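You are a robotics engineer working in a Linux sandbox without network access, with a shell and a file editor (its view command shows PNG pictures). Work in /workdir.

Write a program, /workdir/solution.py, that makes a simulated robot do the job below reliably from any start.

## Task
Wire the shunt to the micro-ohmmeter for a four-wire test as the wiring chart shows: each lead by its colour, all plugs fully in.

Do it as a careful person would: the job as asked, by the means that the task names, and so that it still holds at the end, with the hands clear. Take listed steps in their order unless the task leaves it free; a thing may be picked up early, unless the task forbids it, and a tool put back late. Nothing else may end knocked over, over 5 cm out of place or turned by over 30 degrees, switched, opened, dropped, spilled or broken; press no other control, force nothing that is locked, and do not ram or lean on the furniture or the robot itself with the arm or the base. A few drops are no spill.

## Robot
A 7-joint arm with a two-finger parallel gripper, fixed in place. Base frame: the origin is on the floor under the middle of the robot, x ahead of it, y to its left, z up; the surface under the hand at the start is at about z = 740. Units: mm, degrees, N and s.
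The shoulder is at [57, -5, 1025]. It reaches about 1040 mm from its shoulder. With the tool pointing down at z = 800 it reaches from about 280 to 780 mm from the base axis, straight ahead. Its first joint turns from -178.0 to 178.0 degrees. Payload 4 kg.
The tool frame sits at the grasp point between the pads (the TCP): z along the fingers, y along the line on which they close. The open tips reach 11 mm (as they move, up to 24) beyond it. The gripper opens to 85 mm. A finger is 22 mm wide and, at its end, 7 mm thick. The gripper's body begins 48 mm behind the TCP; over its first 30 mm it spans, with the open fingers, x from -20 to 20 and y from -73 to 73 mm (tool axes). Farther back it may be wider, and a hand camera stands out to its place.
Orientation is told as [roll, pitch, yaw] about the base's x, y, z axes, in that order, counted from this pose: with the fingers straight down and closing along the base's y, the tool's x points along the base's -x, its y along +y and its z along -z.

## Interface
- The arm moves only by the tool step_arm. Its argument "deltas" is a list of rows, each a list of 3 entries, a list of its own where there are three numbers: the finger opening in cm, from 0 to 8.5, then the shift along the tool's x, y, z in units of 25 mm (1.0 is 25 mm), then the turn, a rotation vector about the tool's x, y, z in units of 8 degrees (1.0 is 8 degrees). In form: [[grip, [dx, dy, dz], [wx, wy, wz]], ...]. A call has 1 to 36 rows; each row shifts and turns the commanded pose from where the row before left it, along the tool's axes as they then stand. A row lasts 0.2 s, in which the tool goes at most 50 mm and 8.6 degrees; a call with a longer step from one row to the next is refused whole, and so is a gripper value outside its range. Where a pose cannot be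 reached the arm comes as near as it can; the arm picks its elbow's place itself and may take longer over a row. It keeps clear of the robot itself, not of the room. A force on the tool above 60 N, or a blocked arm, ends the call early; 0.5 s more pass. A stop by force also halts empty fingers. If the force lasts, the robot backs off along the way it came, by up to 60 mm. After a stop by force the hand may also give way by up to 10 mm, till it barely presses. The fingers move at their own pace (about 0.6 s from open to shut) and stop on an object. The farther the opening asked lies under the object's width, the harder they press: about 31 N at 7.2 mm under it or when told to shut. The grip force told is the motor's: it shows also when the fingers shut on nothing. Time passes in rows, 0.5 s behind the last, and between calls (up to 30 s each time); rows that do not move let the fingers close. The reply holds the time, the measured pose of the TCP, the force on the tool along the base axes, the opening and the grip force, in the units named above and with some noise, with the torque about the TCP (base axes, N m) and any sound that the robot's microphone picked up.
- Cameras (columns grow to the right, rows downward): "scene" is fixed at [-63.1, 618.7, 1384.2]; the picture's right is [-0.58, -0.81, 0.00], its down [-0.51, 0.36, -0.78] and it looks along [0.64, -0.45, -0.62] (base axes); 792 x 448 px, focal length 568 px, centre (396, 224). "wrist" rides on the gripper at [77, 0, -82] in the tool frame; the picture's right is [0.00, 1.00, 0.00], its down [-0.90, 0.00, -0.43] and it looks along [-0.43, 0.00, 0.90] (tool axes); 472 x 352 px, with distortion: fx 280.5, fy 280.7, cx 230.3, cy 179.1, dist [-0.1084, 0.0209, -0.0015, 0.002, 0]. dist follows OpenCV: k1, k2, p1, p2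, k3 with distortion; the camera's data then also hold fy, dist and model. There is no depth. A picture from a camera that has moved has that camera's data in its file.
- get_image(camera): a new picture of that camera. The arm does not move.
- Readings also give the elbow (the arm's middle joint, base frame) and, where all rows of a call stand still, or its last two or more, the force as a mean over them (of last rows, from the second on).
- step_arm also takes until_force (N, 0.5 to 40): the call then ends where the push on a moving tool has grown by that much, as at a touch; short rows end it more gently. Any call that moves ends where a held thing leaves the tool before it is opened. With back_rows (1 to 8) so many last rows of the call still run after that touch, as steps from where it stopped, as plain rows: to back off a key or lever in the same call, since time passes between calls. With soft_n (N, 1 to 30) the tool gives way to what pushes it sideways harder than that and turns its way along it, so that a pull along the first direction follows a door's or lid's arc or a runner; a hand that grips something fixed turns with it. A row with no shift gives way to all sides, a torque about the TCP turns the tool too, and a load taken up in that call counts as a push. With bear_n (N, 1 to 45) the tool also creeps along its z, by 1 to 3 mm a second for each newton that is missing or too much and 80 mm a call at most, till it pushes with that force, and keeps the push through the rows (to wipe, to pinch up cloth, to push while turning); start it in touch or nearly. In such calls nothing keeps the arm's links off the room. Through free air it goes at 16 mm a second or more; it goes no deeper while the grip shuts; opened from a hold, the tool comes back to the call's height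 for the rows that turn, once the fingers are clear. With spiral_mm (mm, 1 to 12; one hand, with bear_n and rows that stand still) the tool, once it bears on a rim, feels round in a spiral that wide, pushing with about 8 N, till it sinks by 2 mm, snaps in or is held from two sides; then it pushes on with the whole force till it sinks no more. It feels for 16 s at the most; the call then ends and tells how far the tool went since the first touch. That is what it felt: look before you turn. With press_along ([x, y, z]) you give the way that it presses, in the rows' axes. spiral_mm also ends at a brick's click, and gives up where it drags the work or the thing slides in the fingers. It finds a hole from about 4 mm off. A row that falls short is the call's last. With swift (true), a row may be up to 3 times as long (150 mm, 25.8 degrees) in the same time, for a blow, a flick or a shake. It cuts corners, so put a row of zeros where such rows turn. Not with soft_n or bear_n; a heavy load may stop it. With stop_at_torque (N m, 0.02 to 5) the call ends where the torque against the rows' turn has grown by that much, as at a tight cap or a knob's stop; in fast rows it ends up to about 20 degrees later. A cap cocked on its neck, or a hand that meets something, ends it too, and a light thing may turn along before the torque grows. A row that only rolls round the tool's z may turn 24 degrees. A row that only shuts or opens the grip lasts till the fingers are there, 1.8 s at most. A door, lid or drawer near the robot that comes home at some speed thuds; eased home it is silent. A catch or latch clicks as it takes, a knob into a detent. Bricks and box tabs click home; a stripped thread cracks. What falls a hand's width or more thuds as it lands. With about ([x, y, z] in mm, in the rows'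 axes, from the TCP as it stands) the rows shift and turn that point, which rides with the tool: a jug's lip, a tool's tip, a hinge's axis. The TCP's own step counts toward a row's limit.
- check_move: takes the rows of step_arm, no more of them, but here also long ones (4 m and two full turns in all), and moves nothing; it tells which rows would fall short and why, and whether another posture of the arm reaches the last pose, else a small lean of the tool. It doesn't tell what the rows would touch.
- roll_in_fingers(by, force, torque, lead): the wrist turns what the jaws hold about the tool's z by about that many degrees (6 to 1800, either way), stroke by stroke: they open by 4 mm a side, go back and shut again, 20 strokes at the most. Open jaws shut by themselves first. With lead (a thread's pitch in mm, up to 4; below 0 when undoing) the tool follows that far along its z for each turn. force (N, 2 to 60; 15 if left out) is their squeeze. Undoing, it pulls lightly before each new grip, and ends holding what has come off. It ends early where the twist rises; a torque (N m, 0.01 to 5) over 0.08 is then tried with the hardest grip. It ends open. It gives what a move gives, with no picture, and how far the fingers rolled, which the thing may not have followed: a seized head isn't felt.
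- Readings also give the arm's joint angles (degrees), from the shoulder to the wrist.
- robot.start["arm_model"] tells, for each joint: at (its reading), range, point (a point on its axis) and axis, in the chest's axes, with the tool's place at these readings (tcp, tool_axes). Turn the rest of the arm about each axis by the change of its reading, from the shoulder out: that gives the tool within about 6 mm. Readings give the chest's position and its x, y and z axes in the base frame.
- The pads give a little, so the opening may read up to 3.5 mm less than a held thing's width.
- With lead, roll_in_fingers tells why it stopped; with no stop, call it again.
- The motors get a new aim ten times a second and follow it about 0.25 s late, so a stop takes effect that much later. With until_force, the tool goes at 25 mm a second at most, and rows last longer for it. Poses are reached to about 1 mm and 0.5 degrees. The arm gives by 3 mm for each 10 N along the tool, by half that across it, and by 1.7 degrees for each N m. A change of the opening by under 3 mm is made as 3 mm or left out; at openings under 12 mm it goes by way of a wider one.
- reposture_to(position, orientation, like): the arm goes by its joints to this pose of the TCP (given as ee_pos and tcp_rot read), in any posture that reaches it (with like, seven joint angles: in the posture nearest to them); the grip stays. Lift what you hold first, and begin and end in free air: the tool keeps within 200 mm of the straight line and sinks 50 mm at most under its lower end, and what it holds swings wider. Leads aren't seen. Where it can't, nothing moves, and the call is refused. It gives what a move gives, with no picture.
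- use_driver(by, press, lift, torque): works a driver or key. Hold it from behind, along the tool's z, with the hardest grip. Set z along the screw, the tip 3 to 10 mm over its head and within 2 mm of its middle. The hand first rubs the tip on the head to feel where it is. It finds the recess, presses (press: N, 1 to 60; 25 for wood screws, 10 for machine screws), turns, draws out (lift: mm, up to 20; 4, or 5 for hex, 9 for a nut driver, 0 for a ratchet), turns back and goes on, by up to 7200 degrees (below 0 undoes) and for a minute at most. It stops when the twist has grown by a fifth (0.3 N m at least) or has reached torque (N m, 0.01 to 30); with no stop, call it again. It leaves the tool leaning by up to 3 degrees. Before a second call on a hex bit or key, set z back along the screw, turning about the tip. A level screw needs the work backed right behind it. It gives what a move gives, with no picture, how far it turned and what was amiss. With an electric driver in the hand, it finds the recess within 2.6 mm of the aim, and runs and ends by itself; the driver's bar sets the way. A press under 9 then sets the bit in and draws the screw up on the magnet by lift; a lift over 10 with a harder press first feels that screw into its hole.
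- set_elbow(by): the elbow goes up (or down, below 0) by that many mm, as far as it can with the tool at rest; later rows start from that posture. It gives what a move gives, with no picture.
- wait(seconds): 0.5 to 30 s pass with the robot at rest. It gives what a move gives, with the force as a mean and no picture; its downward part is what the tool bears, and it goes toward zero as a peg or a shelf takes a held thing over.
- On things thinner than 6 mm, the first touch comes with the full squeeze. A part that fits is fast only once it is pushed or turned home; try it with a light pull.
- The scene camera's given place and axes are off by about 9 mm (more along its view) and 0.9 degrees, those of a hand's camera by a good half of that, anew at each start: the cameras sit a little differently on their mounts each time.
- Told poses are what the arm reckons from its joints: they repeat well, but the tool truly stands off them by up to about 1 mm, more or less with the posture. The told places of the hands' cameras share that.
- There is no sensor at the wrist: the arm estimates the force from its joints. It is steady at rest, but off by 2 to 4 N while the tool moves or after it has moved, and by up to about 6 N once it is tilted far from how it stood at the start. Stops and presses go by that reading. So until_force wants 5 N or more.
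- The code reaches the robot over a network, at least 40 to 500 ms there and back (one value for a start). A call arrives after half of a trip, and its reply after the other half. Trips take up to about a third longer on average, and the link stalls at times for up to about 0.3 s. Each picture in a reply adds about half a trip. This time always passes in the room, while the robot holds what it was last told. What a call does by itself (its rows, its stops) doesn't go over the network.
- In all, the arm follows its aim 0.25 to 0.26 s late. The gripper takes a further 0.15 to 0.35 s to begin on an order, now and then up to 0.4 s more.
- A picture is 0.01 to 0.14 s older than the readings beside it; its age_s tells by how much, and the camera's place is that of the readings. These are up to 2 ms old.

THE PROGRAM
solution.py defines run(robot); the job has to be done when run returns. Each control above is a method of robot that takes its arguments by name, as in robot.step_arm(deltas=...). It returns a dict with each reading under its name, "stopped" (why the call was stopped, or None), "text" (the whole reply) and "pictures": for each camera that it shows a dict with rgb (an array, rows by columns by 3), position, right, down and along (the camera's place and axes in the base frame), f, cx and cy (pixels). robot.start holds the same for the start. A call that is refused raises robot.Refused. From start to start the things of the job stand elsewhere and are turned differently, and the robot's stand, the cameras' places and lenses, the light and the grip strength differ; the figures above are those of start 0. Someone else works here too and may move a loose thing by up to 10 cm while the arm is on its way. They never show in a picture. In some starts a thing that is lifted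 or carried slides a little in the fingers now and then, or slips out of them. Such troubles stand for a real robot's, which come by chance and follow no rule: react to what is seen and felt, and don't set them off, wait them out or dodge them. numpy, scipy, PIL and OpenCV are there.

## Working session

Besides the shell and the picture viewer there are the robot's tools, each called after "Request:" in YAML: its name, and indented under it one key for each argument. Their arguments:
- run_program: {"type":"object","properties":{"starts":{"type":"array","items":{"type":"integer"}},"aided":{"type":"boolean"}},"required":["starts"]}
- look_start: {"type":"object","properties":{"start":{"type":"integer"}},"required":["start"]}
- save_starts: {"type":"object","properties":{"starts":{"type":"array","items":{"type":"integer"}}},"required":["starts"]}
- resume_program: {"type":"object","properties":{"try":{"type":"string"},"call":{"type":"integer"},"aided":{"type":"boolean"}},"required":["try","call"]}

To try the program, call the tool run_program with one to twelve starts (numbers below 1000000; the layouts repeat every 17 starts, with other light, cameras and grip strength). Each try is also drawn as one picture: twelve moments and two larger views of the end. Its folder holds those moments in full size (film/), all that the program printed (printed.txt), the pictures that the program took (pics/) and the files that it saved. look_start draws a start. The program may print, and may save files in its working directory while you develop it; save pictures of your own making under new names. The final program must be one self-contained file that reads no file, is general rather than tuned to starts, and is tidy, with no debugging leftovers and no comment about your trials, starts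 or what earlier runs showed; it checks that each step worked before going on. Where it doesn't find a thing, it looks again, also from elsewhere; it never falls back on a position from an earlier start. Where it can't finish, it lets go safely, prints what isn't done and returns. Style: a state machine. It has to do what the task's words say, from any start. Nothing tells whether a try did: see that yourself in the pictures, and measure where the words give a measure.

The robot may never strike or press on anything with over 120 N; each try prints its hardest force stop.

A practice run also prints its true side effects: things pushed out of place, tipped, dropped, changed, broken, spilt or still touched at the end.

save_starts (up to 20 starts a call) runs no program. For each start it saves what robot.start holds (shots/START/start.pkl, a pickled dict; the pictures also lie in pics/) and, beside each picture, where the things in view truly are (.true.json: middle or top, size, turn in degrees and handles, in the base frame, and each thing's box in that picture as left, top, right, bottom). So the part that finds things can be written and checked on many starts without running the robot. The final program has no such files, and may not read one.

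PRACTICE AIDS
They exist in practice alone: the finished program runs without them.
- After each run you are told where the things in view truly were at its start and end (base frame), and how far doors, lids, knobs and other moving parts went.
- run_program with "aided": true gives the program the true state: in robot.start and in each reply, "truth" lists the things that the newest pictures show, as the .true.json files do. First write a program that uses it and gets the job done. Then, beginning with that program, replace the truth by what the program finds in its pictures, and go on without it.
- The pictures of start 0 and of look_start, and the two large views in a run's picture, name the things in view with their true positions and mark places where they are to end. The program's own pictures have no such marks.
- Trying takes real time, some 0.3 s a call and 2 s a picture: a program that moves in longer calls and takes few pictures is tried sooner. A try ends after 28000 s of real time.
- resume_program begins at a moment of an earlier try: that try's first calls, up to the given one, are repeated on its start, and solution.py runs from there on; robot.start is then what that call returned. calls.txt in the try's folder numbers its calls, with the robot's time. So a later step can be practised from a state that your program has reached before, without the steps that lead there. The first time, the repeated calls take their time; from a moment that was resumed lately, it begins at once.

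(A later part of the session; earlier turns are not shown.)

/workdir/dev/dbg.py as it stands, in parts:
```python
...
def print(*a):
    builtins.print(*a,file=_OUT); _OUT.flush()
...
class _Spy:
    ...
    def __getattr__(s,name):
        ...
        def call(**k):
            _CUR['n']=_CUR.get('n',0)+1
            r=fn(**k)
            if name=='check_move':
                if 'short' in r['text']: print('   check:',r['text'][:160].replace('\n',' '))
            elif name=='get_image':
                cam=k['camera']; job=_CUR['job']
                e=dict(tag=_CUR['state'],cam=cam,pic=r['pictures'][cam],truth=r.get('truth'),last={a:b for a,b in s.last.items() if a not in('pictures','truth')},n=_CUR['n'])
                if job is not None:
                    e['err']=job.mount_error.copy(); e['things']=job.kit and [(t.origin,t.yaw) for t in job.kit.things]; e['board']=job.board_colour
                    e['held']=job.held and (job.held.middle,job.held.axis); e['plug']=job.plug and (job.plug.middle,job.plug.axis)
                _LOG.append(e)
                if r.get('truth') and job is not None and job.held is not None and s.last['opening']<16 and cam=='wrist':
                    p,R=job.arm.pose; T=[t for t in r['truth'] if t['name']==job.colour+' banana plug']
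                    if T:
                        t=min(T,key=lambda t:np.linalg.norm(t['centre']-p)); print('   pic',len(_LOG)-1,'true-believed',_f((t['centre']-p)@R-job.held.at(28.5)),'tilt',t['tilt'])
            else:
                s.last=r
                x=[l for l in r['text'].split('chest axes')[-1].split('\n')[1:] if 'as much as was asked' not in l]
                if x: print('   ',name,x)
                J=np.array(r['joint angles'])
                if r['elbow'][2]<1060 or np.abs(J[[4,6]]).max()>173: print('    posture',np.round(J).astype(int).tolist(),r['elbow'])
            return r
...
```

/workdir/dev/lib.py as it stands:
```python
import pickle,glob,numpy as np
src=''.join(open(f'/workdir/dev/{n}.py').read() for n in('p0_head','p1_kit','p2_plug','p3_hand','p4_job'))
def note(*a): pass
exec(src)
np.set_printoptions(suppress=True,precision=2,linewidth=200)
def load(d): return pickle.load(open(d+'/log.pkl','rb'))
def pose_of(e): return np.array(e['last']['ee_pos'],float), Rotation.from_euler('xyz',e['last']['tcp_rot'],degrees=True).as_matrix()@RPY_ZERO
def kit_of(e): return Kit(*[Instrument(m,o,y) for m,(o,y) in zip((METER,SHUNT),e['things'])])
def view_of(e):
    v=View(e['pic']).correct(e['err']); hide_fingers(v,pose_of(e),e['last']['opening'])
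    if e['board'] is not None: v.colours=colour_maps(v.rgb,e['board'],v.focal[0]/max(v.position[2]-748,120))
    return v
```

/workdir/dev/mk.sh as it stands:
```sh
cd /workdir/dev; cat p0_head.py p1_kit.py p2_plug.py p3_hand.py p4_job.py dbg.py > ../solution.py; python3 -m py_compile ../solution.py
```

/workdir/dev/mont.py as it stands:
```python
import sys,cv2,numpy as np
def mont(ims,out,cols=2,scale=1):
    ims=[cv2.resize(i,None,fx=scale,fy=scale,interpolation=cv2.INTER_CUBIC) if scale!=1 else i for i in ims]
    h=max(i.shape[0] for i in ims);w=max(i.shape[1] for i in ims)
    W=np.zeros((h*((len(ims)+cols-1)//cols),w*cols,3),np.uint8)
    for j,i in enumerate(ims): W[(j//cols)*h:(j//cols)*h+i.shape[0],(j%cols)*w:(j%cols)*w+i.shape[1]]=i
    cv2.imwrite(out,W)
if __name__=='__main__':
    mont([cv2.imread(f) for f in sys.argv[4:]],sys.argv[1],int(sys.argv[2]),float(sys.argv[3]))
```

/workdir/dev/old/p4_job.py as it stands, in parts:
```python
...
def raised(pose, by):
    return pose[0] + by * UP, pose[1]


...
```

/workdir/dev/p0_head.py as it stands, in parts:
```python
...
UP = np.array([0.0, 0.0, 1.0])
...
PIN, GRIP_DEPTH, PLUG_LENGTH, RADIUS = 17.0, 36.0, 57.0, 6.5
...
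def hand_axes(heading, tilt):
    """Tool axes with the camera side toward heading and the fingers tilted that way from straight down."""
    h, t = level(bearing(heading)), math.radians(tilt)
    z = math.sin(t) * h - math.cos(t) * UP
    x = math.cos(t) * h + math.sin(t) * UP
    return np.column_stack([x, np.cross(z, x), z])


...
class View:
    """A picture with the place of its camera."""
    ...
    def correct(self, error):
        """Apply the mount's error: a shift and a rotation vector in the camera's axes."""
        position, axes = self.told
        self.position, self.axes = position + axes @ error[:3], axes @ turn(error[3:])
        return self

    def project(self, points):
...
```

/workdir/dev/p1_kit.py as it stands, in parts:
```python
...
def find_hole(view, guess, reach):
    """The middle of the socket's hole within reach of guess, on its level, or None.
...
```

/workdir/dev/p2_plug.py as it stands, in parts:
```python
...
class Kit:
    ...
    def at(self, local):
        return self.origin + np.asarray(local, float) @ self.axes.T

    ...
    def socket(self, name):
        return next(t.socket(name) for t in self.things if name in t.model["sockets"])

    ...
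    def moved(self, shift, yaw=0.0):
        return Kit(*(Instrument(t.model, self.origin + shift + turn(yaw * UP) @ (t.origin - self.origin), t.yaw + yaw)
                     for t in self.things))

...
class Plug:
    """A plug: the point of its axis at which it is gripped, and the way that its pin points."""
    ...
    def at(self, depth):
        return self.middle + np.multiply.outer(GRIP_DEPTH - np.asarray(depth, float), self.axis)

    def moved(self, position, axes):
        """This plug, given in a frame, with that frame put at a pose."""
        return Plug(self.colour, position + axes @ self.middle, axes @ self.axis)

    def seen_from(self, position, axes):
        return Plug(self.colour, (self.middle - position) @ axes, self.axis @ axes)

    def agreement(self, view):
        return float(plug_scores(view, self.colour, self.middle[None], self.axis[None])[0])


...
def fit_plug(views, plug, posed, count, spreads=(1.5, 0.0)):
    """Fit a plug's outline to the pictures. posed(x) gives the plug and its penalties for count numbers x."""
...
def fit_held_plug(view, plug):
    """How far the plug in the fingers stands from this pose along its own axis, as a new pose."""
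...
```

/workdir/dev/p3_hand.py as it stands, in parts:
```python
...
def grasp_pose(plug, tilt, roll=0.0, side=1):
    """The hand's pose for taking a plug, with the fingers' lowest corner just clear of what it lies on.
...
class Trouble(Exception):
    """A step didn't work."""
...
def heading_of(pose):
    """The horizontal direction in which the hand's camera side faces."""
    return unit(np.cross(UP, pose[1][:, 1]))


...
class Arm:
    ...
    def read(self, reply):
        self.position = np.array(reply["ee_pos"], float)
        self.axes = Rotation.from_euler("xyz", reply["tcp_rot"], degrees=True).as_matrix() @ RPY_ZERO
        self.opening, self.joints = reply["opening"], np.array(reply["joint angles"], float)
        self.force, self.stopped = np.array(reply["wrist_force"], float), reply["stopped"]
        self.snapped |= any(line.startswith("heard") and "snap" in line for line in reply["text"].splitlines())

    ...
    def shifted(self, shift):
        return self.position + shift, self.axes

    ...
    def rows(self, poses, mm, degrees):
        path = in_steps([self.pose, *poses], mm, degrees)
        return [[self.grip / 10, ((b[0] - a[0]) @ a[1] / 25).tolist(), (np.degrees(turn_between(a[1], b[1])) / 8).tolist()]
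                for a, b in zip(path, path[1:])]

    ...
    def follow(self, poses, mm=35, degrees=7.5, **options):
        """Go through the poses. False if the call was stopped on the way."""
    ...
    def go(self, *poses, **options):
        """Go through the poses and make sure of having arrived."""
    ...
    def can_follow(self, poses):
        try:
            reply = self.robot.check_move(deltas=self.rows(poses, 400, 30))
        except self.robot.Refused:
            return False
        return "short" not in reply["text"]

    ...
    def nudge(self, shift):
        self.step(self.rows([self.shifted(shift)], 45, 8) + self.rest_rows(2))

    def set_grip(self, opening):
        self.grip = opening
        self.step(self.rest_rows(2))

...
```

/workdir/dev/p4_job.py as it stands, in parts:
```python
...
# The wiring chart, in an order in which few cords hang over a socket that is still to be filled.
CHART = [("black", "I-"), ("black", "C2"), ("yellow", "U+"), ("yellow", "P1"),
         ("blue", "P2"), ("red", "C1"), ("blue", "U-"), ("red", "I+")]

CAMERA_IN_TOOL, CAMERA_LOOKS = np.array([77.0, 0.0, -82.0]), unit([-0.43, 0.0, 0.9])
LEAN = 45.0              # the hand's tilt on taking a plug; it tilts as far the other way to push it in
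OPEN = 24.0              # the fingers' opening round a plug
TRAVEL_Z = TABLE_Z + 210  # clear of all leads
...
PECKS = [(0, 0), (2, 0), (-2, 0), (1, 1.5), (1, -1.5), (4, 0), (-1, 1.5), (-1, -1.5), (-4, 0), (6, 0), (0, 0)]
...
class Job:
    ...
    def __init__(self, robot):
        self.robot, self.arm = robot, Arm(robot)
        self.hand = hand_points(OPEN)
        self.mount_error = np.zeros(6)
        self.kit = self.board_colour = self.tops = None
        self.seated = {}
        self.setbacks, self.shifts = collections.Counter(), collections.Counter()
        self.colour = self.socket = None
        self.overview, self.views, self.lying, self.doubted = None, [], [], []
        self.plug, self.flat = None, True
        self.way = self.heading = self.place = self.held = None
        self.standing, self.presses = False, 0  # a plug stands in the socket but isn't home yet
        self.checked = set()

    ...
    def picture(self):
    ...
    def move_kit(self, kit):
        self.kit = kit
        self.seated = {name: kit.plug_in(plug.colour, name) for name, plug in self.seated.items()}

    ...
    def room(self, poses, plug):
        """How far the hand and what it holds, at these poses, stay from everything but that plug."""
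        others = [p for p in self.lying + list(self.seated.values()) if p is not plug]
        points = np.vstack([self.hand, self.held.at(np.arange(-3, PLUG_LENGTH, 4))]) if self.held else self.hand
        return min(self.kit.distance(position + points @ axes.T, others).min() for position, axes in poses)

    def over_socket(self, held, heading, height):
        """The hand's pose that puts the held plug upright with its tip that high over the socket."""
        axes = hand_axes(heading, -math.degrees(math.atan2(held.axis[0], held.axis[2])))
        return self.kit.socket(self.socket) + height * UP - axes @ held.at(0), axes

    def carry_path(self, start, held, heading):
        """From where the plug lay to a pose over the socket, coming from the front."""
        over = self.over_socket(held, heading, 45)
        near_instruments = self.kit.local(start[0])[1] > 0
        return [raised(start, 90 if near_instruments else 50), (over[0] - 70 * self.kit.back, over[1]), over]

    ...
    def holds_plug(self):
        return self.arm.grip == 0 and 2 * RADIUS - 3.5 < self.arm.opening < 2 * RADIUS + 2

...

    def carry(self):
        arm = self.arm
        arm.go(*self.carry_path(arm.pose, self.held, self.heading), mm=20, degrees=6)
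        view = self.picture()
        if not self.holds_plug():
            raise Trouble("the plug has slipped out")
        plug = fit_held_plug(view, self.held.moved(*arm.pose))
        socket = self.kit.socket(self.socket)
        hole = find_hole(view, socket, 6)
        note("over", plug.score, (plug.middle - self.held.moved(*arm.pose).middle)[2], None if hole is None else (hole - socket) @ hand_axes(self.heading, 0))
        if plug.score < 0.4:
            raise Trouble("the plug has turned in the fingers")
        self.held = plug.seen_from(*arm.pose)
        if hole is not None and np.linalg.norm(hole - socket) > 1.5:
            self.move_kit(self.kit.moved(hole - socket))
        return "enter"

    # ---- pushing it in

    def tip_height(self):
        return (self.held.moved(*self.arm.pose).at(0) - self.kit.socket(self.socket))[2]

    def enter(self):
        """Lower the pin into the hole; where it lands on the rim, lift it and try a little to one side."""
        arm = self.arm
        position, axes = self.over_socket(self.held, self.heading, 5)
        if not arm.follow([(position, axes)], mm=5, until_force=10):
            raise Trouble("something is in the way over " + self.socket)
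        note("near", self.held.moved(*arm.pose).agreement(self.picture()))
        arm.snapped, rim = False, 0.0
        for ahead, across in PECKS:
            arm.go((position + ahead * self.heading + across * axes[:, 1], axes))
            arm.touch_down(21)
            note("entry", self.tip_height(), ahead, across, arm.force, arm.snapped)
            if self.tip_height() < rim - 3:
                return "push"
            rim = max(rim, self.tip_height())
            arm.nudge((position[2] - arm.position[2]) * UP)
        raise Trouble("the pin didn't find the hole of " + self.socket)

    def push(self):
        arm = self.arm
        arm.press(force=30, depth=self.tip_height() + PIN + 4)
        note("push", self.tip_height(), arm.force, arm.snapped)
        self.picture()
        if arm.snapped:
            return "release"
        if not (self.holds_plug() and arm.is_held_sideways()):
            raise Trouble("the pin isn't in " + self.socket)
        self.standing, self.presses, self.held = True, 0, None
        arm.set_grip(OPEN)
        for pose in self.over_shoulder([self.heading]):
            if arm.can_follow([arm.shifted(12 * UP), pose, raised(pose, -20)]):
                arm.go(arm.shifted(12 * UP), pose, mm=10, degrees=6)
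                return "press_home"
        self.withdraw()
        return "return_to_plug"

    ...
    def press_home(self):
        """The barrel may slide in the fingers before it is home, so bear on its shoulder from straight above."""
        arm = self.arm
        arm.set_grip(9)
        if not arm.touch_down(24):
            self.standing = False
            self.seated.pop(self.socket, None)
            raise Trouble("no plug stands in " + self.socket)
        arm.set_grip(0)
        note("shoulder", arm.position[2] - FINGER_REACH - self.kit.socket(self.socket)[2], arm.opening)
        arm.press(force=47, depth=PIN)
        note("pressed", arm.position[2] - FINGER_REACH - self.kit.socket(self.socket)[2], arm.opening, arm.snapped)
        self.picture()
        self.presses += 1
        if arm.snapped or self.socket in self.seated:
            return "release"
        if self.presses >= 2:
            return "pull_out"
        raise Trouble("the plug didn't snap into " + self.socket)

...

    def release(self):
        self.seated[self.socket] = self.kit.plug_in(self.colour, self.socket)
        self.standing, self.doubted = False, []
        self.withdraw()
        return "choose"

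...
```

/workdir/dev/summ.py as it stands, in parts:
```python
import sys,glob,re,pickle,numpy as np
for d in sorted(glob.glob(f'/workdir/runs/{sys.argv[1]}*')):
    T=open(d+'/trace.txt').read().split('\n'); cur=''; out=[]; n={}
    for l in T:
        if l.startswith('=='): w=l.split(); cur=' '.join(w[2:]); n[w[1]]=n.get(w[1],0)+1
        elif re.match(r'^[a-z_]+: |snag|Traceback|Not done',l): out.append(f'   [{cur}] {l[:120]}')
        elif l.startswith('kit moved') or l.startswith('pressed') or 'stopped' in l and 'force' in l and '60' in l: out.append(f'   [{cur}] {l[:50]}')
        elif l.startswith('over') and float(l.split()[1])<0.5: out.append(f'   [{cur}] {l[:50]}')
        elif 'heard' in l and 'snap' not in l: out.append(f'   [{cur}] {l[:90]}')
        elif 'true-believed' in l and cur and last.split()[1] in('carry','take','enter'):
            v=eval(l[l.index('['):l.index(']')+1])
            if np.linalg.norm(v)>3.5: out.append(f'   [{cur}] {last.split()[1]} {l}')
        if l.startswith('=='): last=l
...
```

```bash
cd /workdir/dev; sed -i "s/if 'as much as was asked' not in l\]/if 'as much as was asked' not in l and not l.startswith('stops so far')]/" dbg.py; grep -v "stops so far: .'\]$" /workdir/runs/018_start25/trace.txt | awk '/== press_home blue U- @469/{f=1} f' | head -8 | cut -c1-220; grep -n "^inspect" /workdir/runs/018_start25/trace.txt | cut -c1-170; python3 - <<'E'
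from lib import *
L=load('/workdir/runs/018_start25')
print([(i,e['tag']) for i,e in enumerate(L) if i>=70][:16])
E
cat show.py
```

```text
== press_home blue U- @469
shoulder 35.34 8.9 
    step_arm ['heard: snap', 'stops so far: 5, the hardest at 60 N', 'stopped in row 2: the force on the tool passed its limit at 60 N (the readings are from after the stop); the commanded pose is now the measured one']
pressed 30.74 8.5 True 
== release blue U- @482
    step_arm ['stops so far: 5, the hardest at 60 N']
    step_arm ['stops so far: 5, the hardest at 60 N']
    step_arm ['stops so far: 5, the hardest at 60 N']
411:inspect 310 [0.0, 1.0, 0.0] [['I+', 1.0], ['I-', 0.33], ['U+', 0.69], ['U-', 1.0]] 
413:inspect 270 [1.0, 0.3, 0.0] [['I-', 0.92]] 
415:inspect 310 [0.0, 1.0, 0.0] [['C1', 0.97], ['P1', 0.98], ['P2', 1.0], ['C2', 0.33]] 
418:inspect 270 [-1.0, 0.3, 0.0] [['C2', 1.0]] 
[(70, 'carry blue U-'), (71, 'enter blue U-'), (72, 'push blue U-'), (73, 'press_home blue U-'), (74, 'press_home blue U-'), (75, 'press_home blue U-'), (76, 'press_home blue U-'), (77, 'press_home blue U-'), (78, 'check_kit red I+'), (79, 'measure_plug red I+'), (80, 'measure_plug red I+'), (81, 'take red I+'), (82, 'take red I+'), (83, 'carry red I+'), (84, 'enter red I+'), (85, 'push red I+')]
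import sys,pickle,cv2
from mont import mont
run=sys.argv[1]; L=pickle.load(open(f'/workdir/runs/{run}/log.pkl','rb'))
cols=int(sys.argv[2]); sc=float(sys.argv[3]); sel=sys.argv[4:]
ims=[]
for i,l in enumerate(L):
    if (l['tag'] in sel) or str(i) in sel:
        im=l['pic']['rgb'][...,::-1].copy()
        if l['cam']=='scene': im=cv2.resize(im,None,fx=.596,fy=.596,interpolation=cv2.INTER_AREA) if len(sel)>1 else im
        cv2.putText(im,f"{i} {l['tag']}",(3,14),0,.5,(255,0,255),1); ims.append(im)
mont(ims,'/workdir/pics/a.png',cols,sc)
```

```bash
cd /workdir/dev; python3 show.py 018_start25 3 1 70 71 72 73 74 77
```

```text
(no output)
```

View /workdir/pics/a.png

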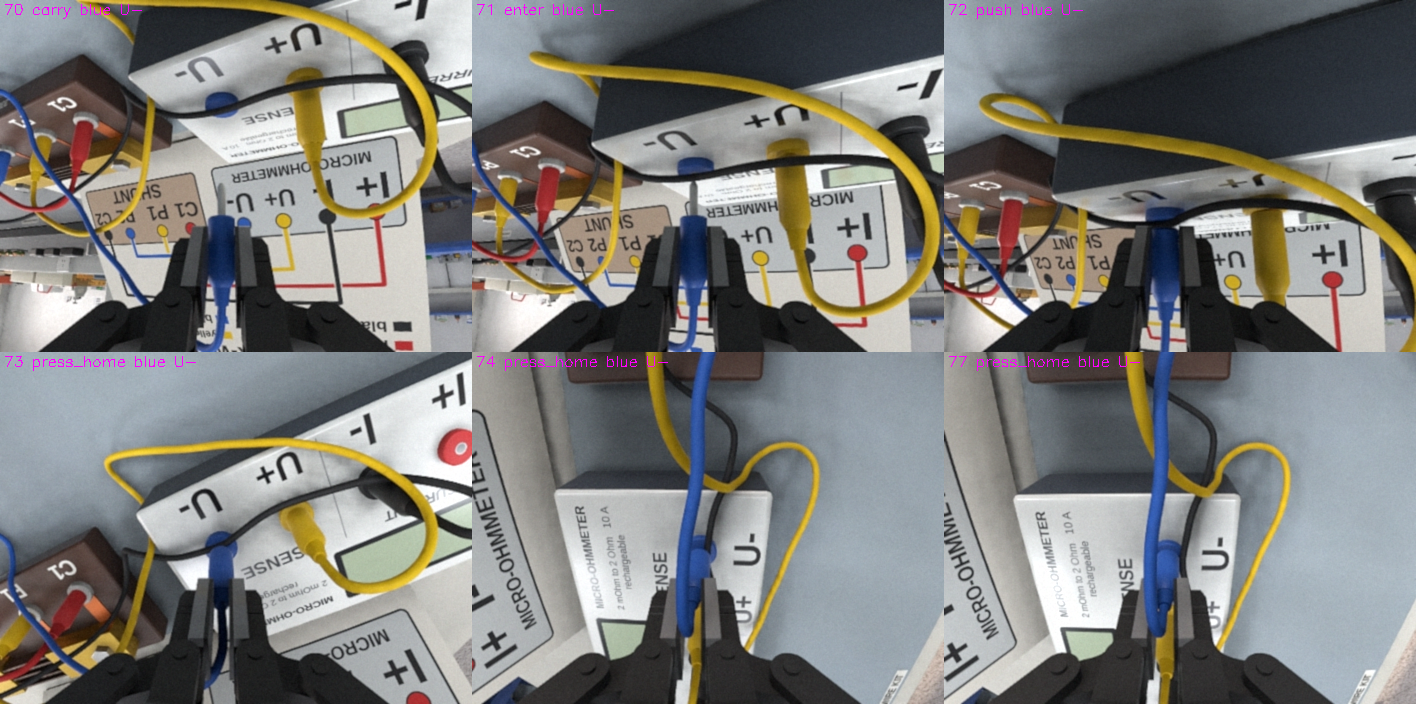

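```bash
cd /workdir/dev; cat > crops.py <<'E'
from lib import *
import sys
names=['I-','C2','U+','P1','P2','C1','U-','I+']; rows=[]
for d in sorted(sum((glob.glob('/workdir/runs/%s*'%a) for a in sys.argv[1:]),[])):
    row={n:np.zeros((70,100,3),np.uint8) for n in names}
    for e in load(d):
        if e['tag'].startswith('carry') and e['held']:
            s=e['tag'].split()[2]; v=View(e['pic']).correct(e['err']); px=v.project(kit_of(e).socket(s))
            row[s]=cv2.getRectSubPix(np.ascontiguousarray(e['pic']['rgb'][...,::-1]),(100,70),tuple(map(float,px)))[::-1,::-1].copy()
    im=np.hstack([row[n] for n in names]); cv2.putText(im,d.split('start')[1],(2,12),0,.45,(255,0,255),1); rows.append(im)
if len(rows)>8:
    rows+= [rows[0]*0]*(len(rows)%2); h=len(rows)//2; im=np.hstack([np.vstack(rows[:h]),np.vstack(rows[h:])])
else: im=np.vstack(rows)
cv2.imwrite('/workdir/pics/a.png',im)
E
python3 crops.py 014 018
```

```text
(no output)
```

View /workdir/pics/a.png

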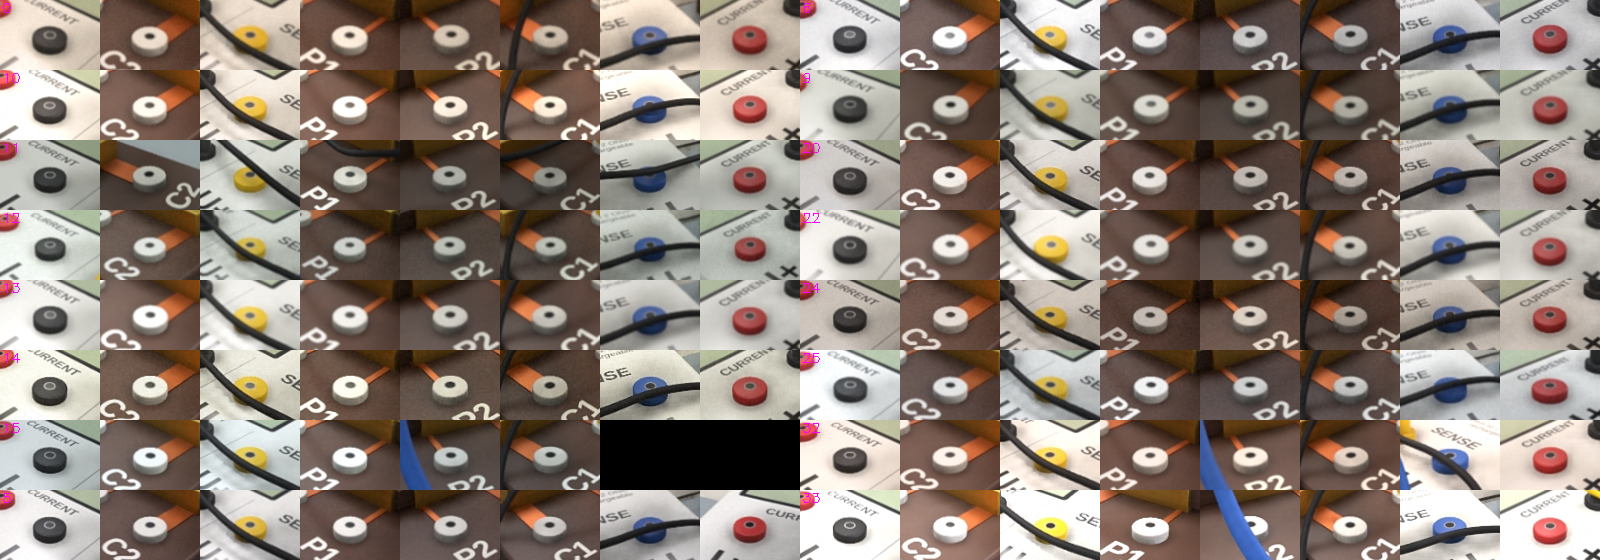

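```bash
cd /workdir/dev; cat > e8.py <<'E'
from lib import *
import sys
for d in sorted(sum((glob.glob('/workdir/runs/%s*'%a) for a in sys.argv[1:]),[])):
    T=open(d+'/trace.txt').read().split('\n'); first=[]
    for i,l in enumerate(T):
        if l.startswith('near'): first.append(float([x for x in T[i:i+6] if x.startswith('entry')][0].split()[1]))
    o=[]; L=load(d); k=0
    for i,e in enumerate(L):
        if e['tag'].startswith('enter'):
            col,sock=e['tag'].split()[1:3]; p,R=pose_of(e); kit=kit_of(e); H=hand_axes(heading_of((p,R)),0)
            tip=(Plug(col,*e['held']).moved(p,R).at(0)-kit.socket(sock))@H
            c=L[i-1]; v=view_of(c); pl=Plug(col,*e['held']).moved(*pose_of(c)); y=H[:,1]
            f=fit_plug([v],pl,lambda x:(Plug(col,pl.middle+x[0]*UP+x[1]*y,pl.axis+x[2]/20*y),0.03*x),3)
            hole=find_hole(v,kit.socket(sock),6); ho=(hole-kit.socket(sock))@H if hole is not None else np.full(3,np.nan)
            o.append([tip[0],tip[1],(f.middle-pl.middle)@y,(f.at(0)-pl.at(0))@y,ho[0],ho[1],first[k]]); k+=1
    o=np.array(o); print(d[-7:],' '.join('[%.1f %.1f|%.1f %.1f|%.1f %.1f|%.0f]'%tuple(r) for r in o[:8]))
E
python3 e8.py 018 014_start1[012] 014_start9
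```

```text
start10 [-0.0 0.1|0.2 0.3|0.3 0.2|-0] [0.3 -0.4|-0.1 0.1|0.3 0.1|-10] [0.8 -0.1|0.2 1.0|-0.1 0.1|-10] [-0.2 -0.5|-0.4 -0.4|0.0 -0.0|-0] [-0.2 -0.9|1.4 2.0|0.1 -0.1|-2] [0.5 0.9|1.6 2.2|0.1 0.0|-7] [-0.7 -0.3|1.5 2.2|nan nan|-5] [0.3 -0.2|1.4 2.1|-0.6 0.1|-10]
start11 [-0.0 0.5|0.4 0.4|-0.1 0.1|-11] [-0.1 0.8|0.4 -0.1|-0.8 -0.1|1] [0.1 -0.5|-0.9 -1.2|-0.9 0.5|2] [-0.2 -0.5|1.1 2.2|-0.3 0.1|-6] [-0.5 -0.4|0.9 2.2|-0.6 -0.0|-6] [-0.3 0.2|-0.5 -2.1|-0.7 0.4|0] [-1.3 0.2|-1.4 -1.8|0.4 0.2|-7] [0.8 -0.4|-0.5 -1.1|-0.7 0.2|1]
start12 [-0.0 -0.7|-0.3 1.2|-0.4 -0.1|-6] [0.2 0.2|-0.7 0.2|0.2 0.1|-3] [0.3 0.0|-1.4 -1.9|-0.1 -0.0|-2] [0.3 0.2|-0.9 -1.0|-0.1 0.1|-8] [0.3 -0.5|-0.3 -0.7|-0.3 0.2|-6] [-0.3 -0.5|-0.4 -0.7|-0.1 -0.3|-4] [-0.6 0.1|-0.7 -0.8|-0.4 -0.1|1] [0.4 0.2|-0.5 -0.8|-0.5 -0.2|-4]
_start9 [-0.1 -0.6|-0.7 0.0|-0.7 -0.0|-5] [0.6 -0.2|-0.3 1.6|-0.3 -0.4|-4] [-0.0 -0.7|-1.0 -1.1|-0.1 -0.3|-1] [0.3 -0.0|-1.2 -1.7|-1.0 -0.7|-1] [-0.7 0.1|0.0 0.1|-0.5 -0.3|-1] [-0.0 -0.1|0.6 1.2|0.4 -0.2|-11] [-0.4 0.2|0.2 0.3|nan nan|-11] [-0.3 0.5|0.7 0.7|0.0 -0.1|-5]
start20 [0.8 -0.1|-0.2 -0.7|0.8 -0.0|-1] [0.7 -0.1|-0.3 -0.7|0.2 -0.0|-6] [0.1 -0.0|0.1 0.5|0.7 -0.2|-1] [0.5 0.3|0.3 0.9|0.3 0.1|-12] [-0.5 -0.2|1.2 1.8|0.1 -0.4|-11] [-0.2 0.6|1.5 1.4|0.3 -0.3|-13] [0.3 0.6|1.6 2.0|nan nan|-6] [0.4 -0.6|1.5 1.6|0.4 0.1|-2]
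start22 [-0.3 0.5|-0.0 -0.3|nan nan|-1] [1.0 0.2|-0.3 0.5|-0.1 0.0|-7] [0.0 -0.1|-0.5 0.2|-0.7 -0.4|-5] [0.2 -0.6|-0.9 -2.1|-0.4 -0.7|0] [0.3 -0.3|-0.9 -1.2|-0.8 -0.7|-0] [0.2 -0.3|0.6 1.1|-0.4 -0.1|-2] [0.1 0.2|0.8 1.5|0.7 0.1|-7] [-0.2 0.0|0.9 0.7|-0.1 0.4|-5]
start24 [0.2 -0.3|-0.2 0.3|-0.5 0.0|-1] [0.9 -0.2|-0.7 0.4|-0.5 -0.4|-4] [0.2 -0.3|-1.0 -1.9|-0.3 -0.0|-6] [0.5 -0.9|-1.0 -1.2|-0.0 -0.1|-6] [-0.2 -0.7|0.7 0.9|-0.6 -0.1|-6] [0.5 -0.2|0.8 1.1|-0.6 -0.0|-8] [0.6 -0.3|0.5 0.9|nan nan|-5] [-0.1 0.2|0.8 0.9|-0.4 0.1|-5]
start25 [0.3 0.5|-0.8 -0.6|-0.4 -0.2|-1] [0.9 -0.2|-0.9 0.2|0.2 -0.2|-0] [-0.6 0.3|-1.4 -2.7|-0.3 -0.3|-1] [0.1 -1.0|-1.9 -2.2|-0.2 -0.7|-6] [-0.4 0.2|0.7 1.4|-0.1 -0.1|-6] [1.5 -0.4|0.4 0.3|-0.3 -0.3|-5] [0.7 -0.8|0.1 -0.3|nan nan|-11] [-0.4 -0.7|0.8 1.2|0.4 0.1|-8]
start32 [-0.5 0.9|-0.0 0.1|-0.1 0.1|-12] [0.0 -0.1|-0.2 0.3|-0.1 -0.1|-11] [-0.6 0.4|-0.2 -0.4|-0.2 0.1|-8] [0.1 0.0|0.2 0.8|0.4 -0.1|-1] [-0.8 0.6|-1.0 -2.0|0.2 -0.3|-6] [0.1 -0.1|-1.1 -1.4|0.3 -0.5|-9] [-0.2 0.2|-0.2 -1.6|0.4 -0.1|-2] [0.4 0.1|-0.6 -0.8|0.2 -0.1|-6]
start33 [0.0 0.0|-0.7 -0.8|0.3 0.1|-2] [-0.7 -0.2|-0.8 0.6|-0.5 -0.1|0] [0.4 0.2|-1.4 -2.1|0.2 -0.2|-1] [0.2 0.0|-1.9 -2.1|0.6 -0.3|-1] [0.6 0.3|-1.4 -2.1|-0.2 -0.0|0] [0.3 0.2|-1.5 -2.1|-0.1 -0.2|-6] [0.1 -0.3|-1.5 -3.1|-0.8 -1.1|-6] [0.0 0.2|-0.0 0.8|0.1 -0.1|-11]
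```

```bash
cd /workdir/dev; cat xh.py | head -40; sed -n '396,401p' /workdir/runs/018_start25/calls.txt | cut -c1-300; python3 - <<'E'
from lib import *
L=load('/workdir/runs/018_start25')
for i in (72,73,74,75): print(L[i]['last']['joint angles'],L[i]['last']['ee_pos'],L[i]['last']['tcp_rot'])
import pickle; s=pickle.load(open('/workdir/shots/0/start.pkl','rb')); print(s['arm_model']['range'])
E
```

```text
import pickle,builtins,traceback
np.set_printoptions(suppress=True, precision=1, linewidth=250)
class X:
    def __init__(s,robot,colour):
        robot.start.setdefault('arm_model',None); robot.start.setdefault('chest position',[0,0,1025])
        s.r=robot; s.a=Arm(robot); s.a.grip=0; s.colour=colour; s.n=0
    def tell(s,tag,pic=True):
        a=s.a; t=''
        if pic:
            r=s.r.get_image(camera='wrist'); cv2.imwrite('x%02d.png'%s.n,r['pictures']['wrist']['rgb'][...,::-1]); s.n+=1
            T=[t for t in r['truth'] if t['name']==s.colour+' banana plug']
            if T: t=min(T,key=lambda t:np.linalg.norm(t['centre']-a.position)); t=(t['centre'],t['tilt'])
        print(tag,a.position,a.force,a.opening,t,a.snapped,(a.stopped or '')[:20])
396 588.2 s get_image
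397 590.0 s step_arm
398 593.7 s step_arm
399 594.5 s step_arm
400 595.3 s step_arm
401 596.2 s step_arm
[70.9, 46.4, 17.1, 104.5, 104.4, 17.9, 36.4] [499.5, 468.8, 829.8] [0.3, -45.4, 18.6]
[33.9, 59.7, -34.2, 50.2, 30.2, 74.9, 138.4] [518.0, 474.6, 863.2] [1.2, -1.8, 18.7]
[51.1, 55.0, 13.4, 52.9, -12.0, 70.4, -85.8] [516.8, 475.0, 863.5] [-2.8, -0.4, 134.0]
[50.9, 55.5, 13.1, 51.8, -11.6, 71.4, -86.1] [517.6, 474.9, 863.3] [-2.3, -0.2, 134.0]
[[-175.0, 175.0], [-126.0, 126.0], [-175.0, 175.0], [2.0, 145.0], [-175.0, 175.0], [-117.0, 117.0], [-175.0, 175.0]]
```

```bash
cd /workdir/dev; cat > ed.py <<'E'
class Ed:
    def __init__(s,f): s.f=f; s.s=open(f).read()
    def rep(s,a,b,n=1):
        assert s.s.count(a)==n,(s.s.count(a),a); s.s=s.s.replace(a,b)
    def between(s,a,b,new):
        i=s.s.index(a); j=s.s.index(b,i); s.s=s.s[:i]+new+s.s[j:]
    def save(s): open(s.f,'w').write(s.s)
E
python3 - <<'E'
from ed import Ed
e=Ed('p4_job.py')
e.between('CHART = [','\n\nCAMERA_IN_TOOL','''CHART = [("black", "I-"), ("yellow", "U+"), ("blue", "U-"), ("black", "C2"),
         ("yellow", "P1"), ("red", "C1"), ("blue", "P2"), ("red", "I+")]''')
e.rep('''        self.standing, self.presses = False, 0  # a plug stands in the socket but isn't home yet
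''','''        self.standing = False  # a plug stands in the socket but isn't home yet
        self.blocked = set()   # sockets that kept a plug out
''')
e.between('    def carry(self):','    # ---- pushing it in','''    def carry(self):
        self.arm.go(*self.carry_path(self.arm.pose, self.held, self.heading), mm=20, degrees=6)
        return "aim"

    def aim(self):
        """See how the plug sits in the fingers now, and where the hole is."""
        arm, socket = self.arm, self.kit.socket(self.socket)
        view = self.picture()
        if not self.holds_plug():
            raise Trouble("the plug has slipped out")
        plug = fit_held_plug(view, self.held.moved(*arm.pose))
        hole = find_hole(view, socket, 6)
        note("over", plug.score, (plug.middle - self.held.moved(*arm.pose).middle)[2], None if hole is None else (hole - socket) @ hand_axes(self.heading, 0))
        if plug.score < 0.3:
            raise Trouble("the plug has turned in the fingers")
        self.held = plug.seen_from(*arm.pose)
        if hole is not None and np.linalg.norm(hole - socket) > 1.5:
            self.move_kit(self.kit.moved(hole - socket))
        if not arm.follow([self.over_socket(self.held, self.heading, 5)], mm=5, until_force=10):
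            raise Trouble("something is in the way over " + self.socket)
        return "wipe" if hole is None or self.socket in self.blocked else "enter"

''')
e.between('    def enter(self):','    def push(self):','''    def wipe(self):
        """A cord that lies over the socket would be pinched under the plug: push it off with the pin."""
        position, axes = self.over_socket(self.held, self.heading, 1.5)
        for shift in (0, 12, -12, 0):
            self.arm.follow([(position + shift * self.kit.back, axes)], mm=2, until_force=8)
        return "enter"

    def enter(self):
        """Lower the pin into the hole; where it lands on the rim, lift it and try a little to one side.

        The arm gives way along the leaning fingers, which would twist the plug on the rim; a jog makes up for that.
        """
        arm = self.arm
        position, axes = self.over_socket(self.held, self.heading, 0)
        note("near", self.held.moved(*arm.pose).agreement(self.picture()))
        arm.snapped, rim = False, 0.0
        for ahead, across in PECKS:
            mouth = position + ahead * self.heading + across * axes[:, 1]
            arm.go((mouth + (rim + 4) * UP, axes))
            jog = mouth - 0.8 * self.heading
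            arm.follow([(mouth - UP, axes), (jog - 4 * UP, axes), (jog - 15 * UP, axes)], mm=1.5, until_force=7)
            note("entry", self.tip_height(), ahead, across, arm.force, arm.snapped)
            if self.tip_height() < rim - 3:
                return "push"
            rim = max(rim, self.tip_height())
            arm.nudge((rim + 4 - self.tip_height()) * UP)
        raise Trouble("the pin didn't find the hole of " + self.socket)

''')
e.rep("self.standing, self.presses, self.held = True, 0, None","self.standing, self.held = True, None")
e.between('        self.presses += 1','    def release(self):','''        return "release" if arm.snapped or self.socket in self.seated else "pull_out"

    def pull_out(self):
        """Something keeps the plug from going home: take it out, to begin again."""
        arm = self.arm
        self.setbacks[self.socket] += 1
        self.blocked.add(self.socket)
        arm.set_grip(OPEN)
        held = self.plug.seen_from(*grasp_pose(self.plug, *self.way))
        for heading in (self.heading, heading_of(arm.pose)):
            grasp = self.over_socket(held, heading, 4 - PIN)
            path = [arm.shifted(10 * UP), raised(grasp, 15)]
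            if self.room([grasp], self.plug) > 3 and arm.can_follow(path + [grasp]):
                break
        else:
            raise Trouble("the hand can't take the plug out of " + self.socket)
        arm.go(*path, mm=10, degrees=6)
        arm.follow([grasp], mm=3, until_force=10)
        arm.set_grip(0)
        if not (self.holds_plug() and arm.follow([arm.shifted(50 * UP)], mm=3, until_force=35)):
            raise Trouble("the plug doesn't come out of " + self.socket)
        self.standing, self.held, self.heading = False, held, heading
        return "aim" if self.setbacks[self.socket] % 2 else "lay_down"

''')
e.save()
E
sh mk.sh; sed -i "s/startswith('carry')/startswith(('carry','aim'))/" crops.py; sed -i "s/in('carry','take','enter')/in('aim','take','enter')/" summ.py
cat > pk.py <<'E'
import glob,sys
n=f=0
for d in sorted(sum((glob.glob('/workdir/runs/%s*'%a) for a in sys.argv[1:]),[])):
    T=open(d+'/trace.txt').read().split('\n'); o=[]
    for l in T:
        if l.startswith('== wipe'): o.append(' W')
        if l.startswith('== enter'): o.append('|'+l.split()[3]+':'); n+=1
        if l.startswith('entry'): o.append('%.0f'%float(l.split()[1])); f+=1
        if l.startswith('push ') and 'True' not in l: o.append('x')
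    print(d.split('start')[1],*o)
print(n,'entries',f,'pecks')
E
```

```text
(no output)
```

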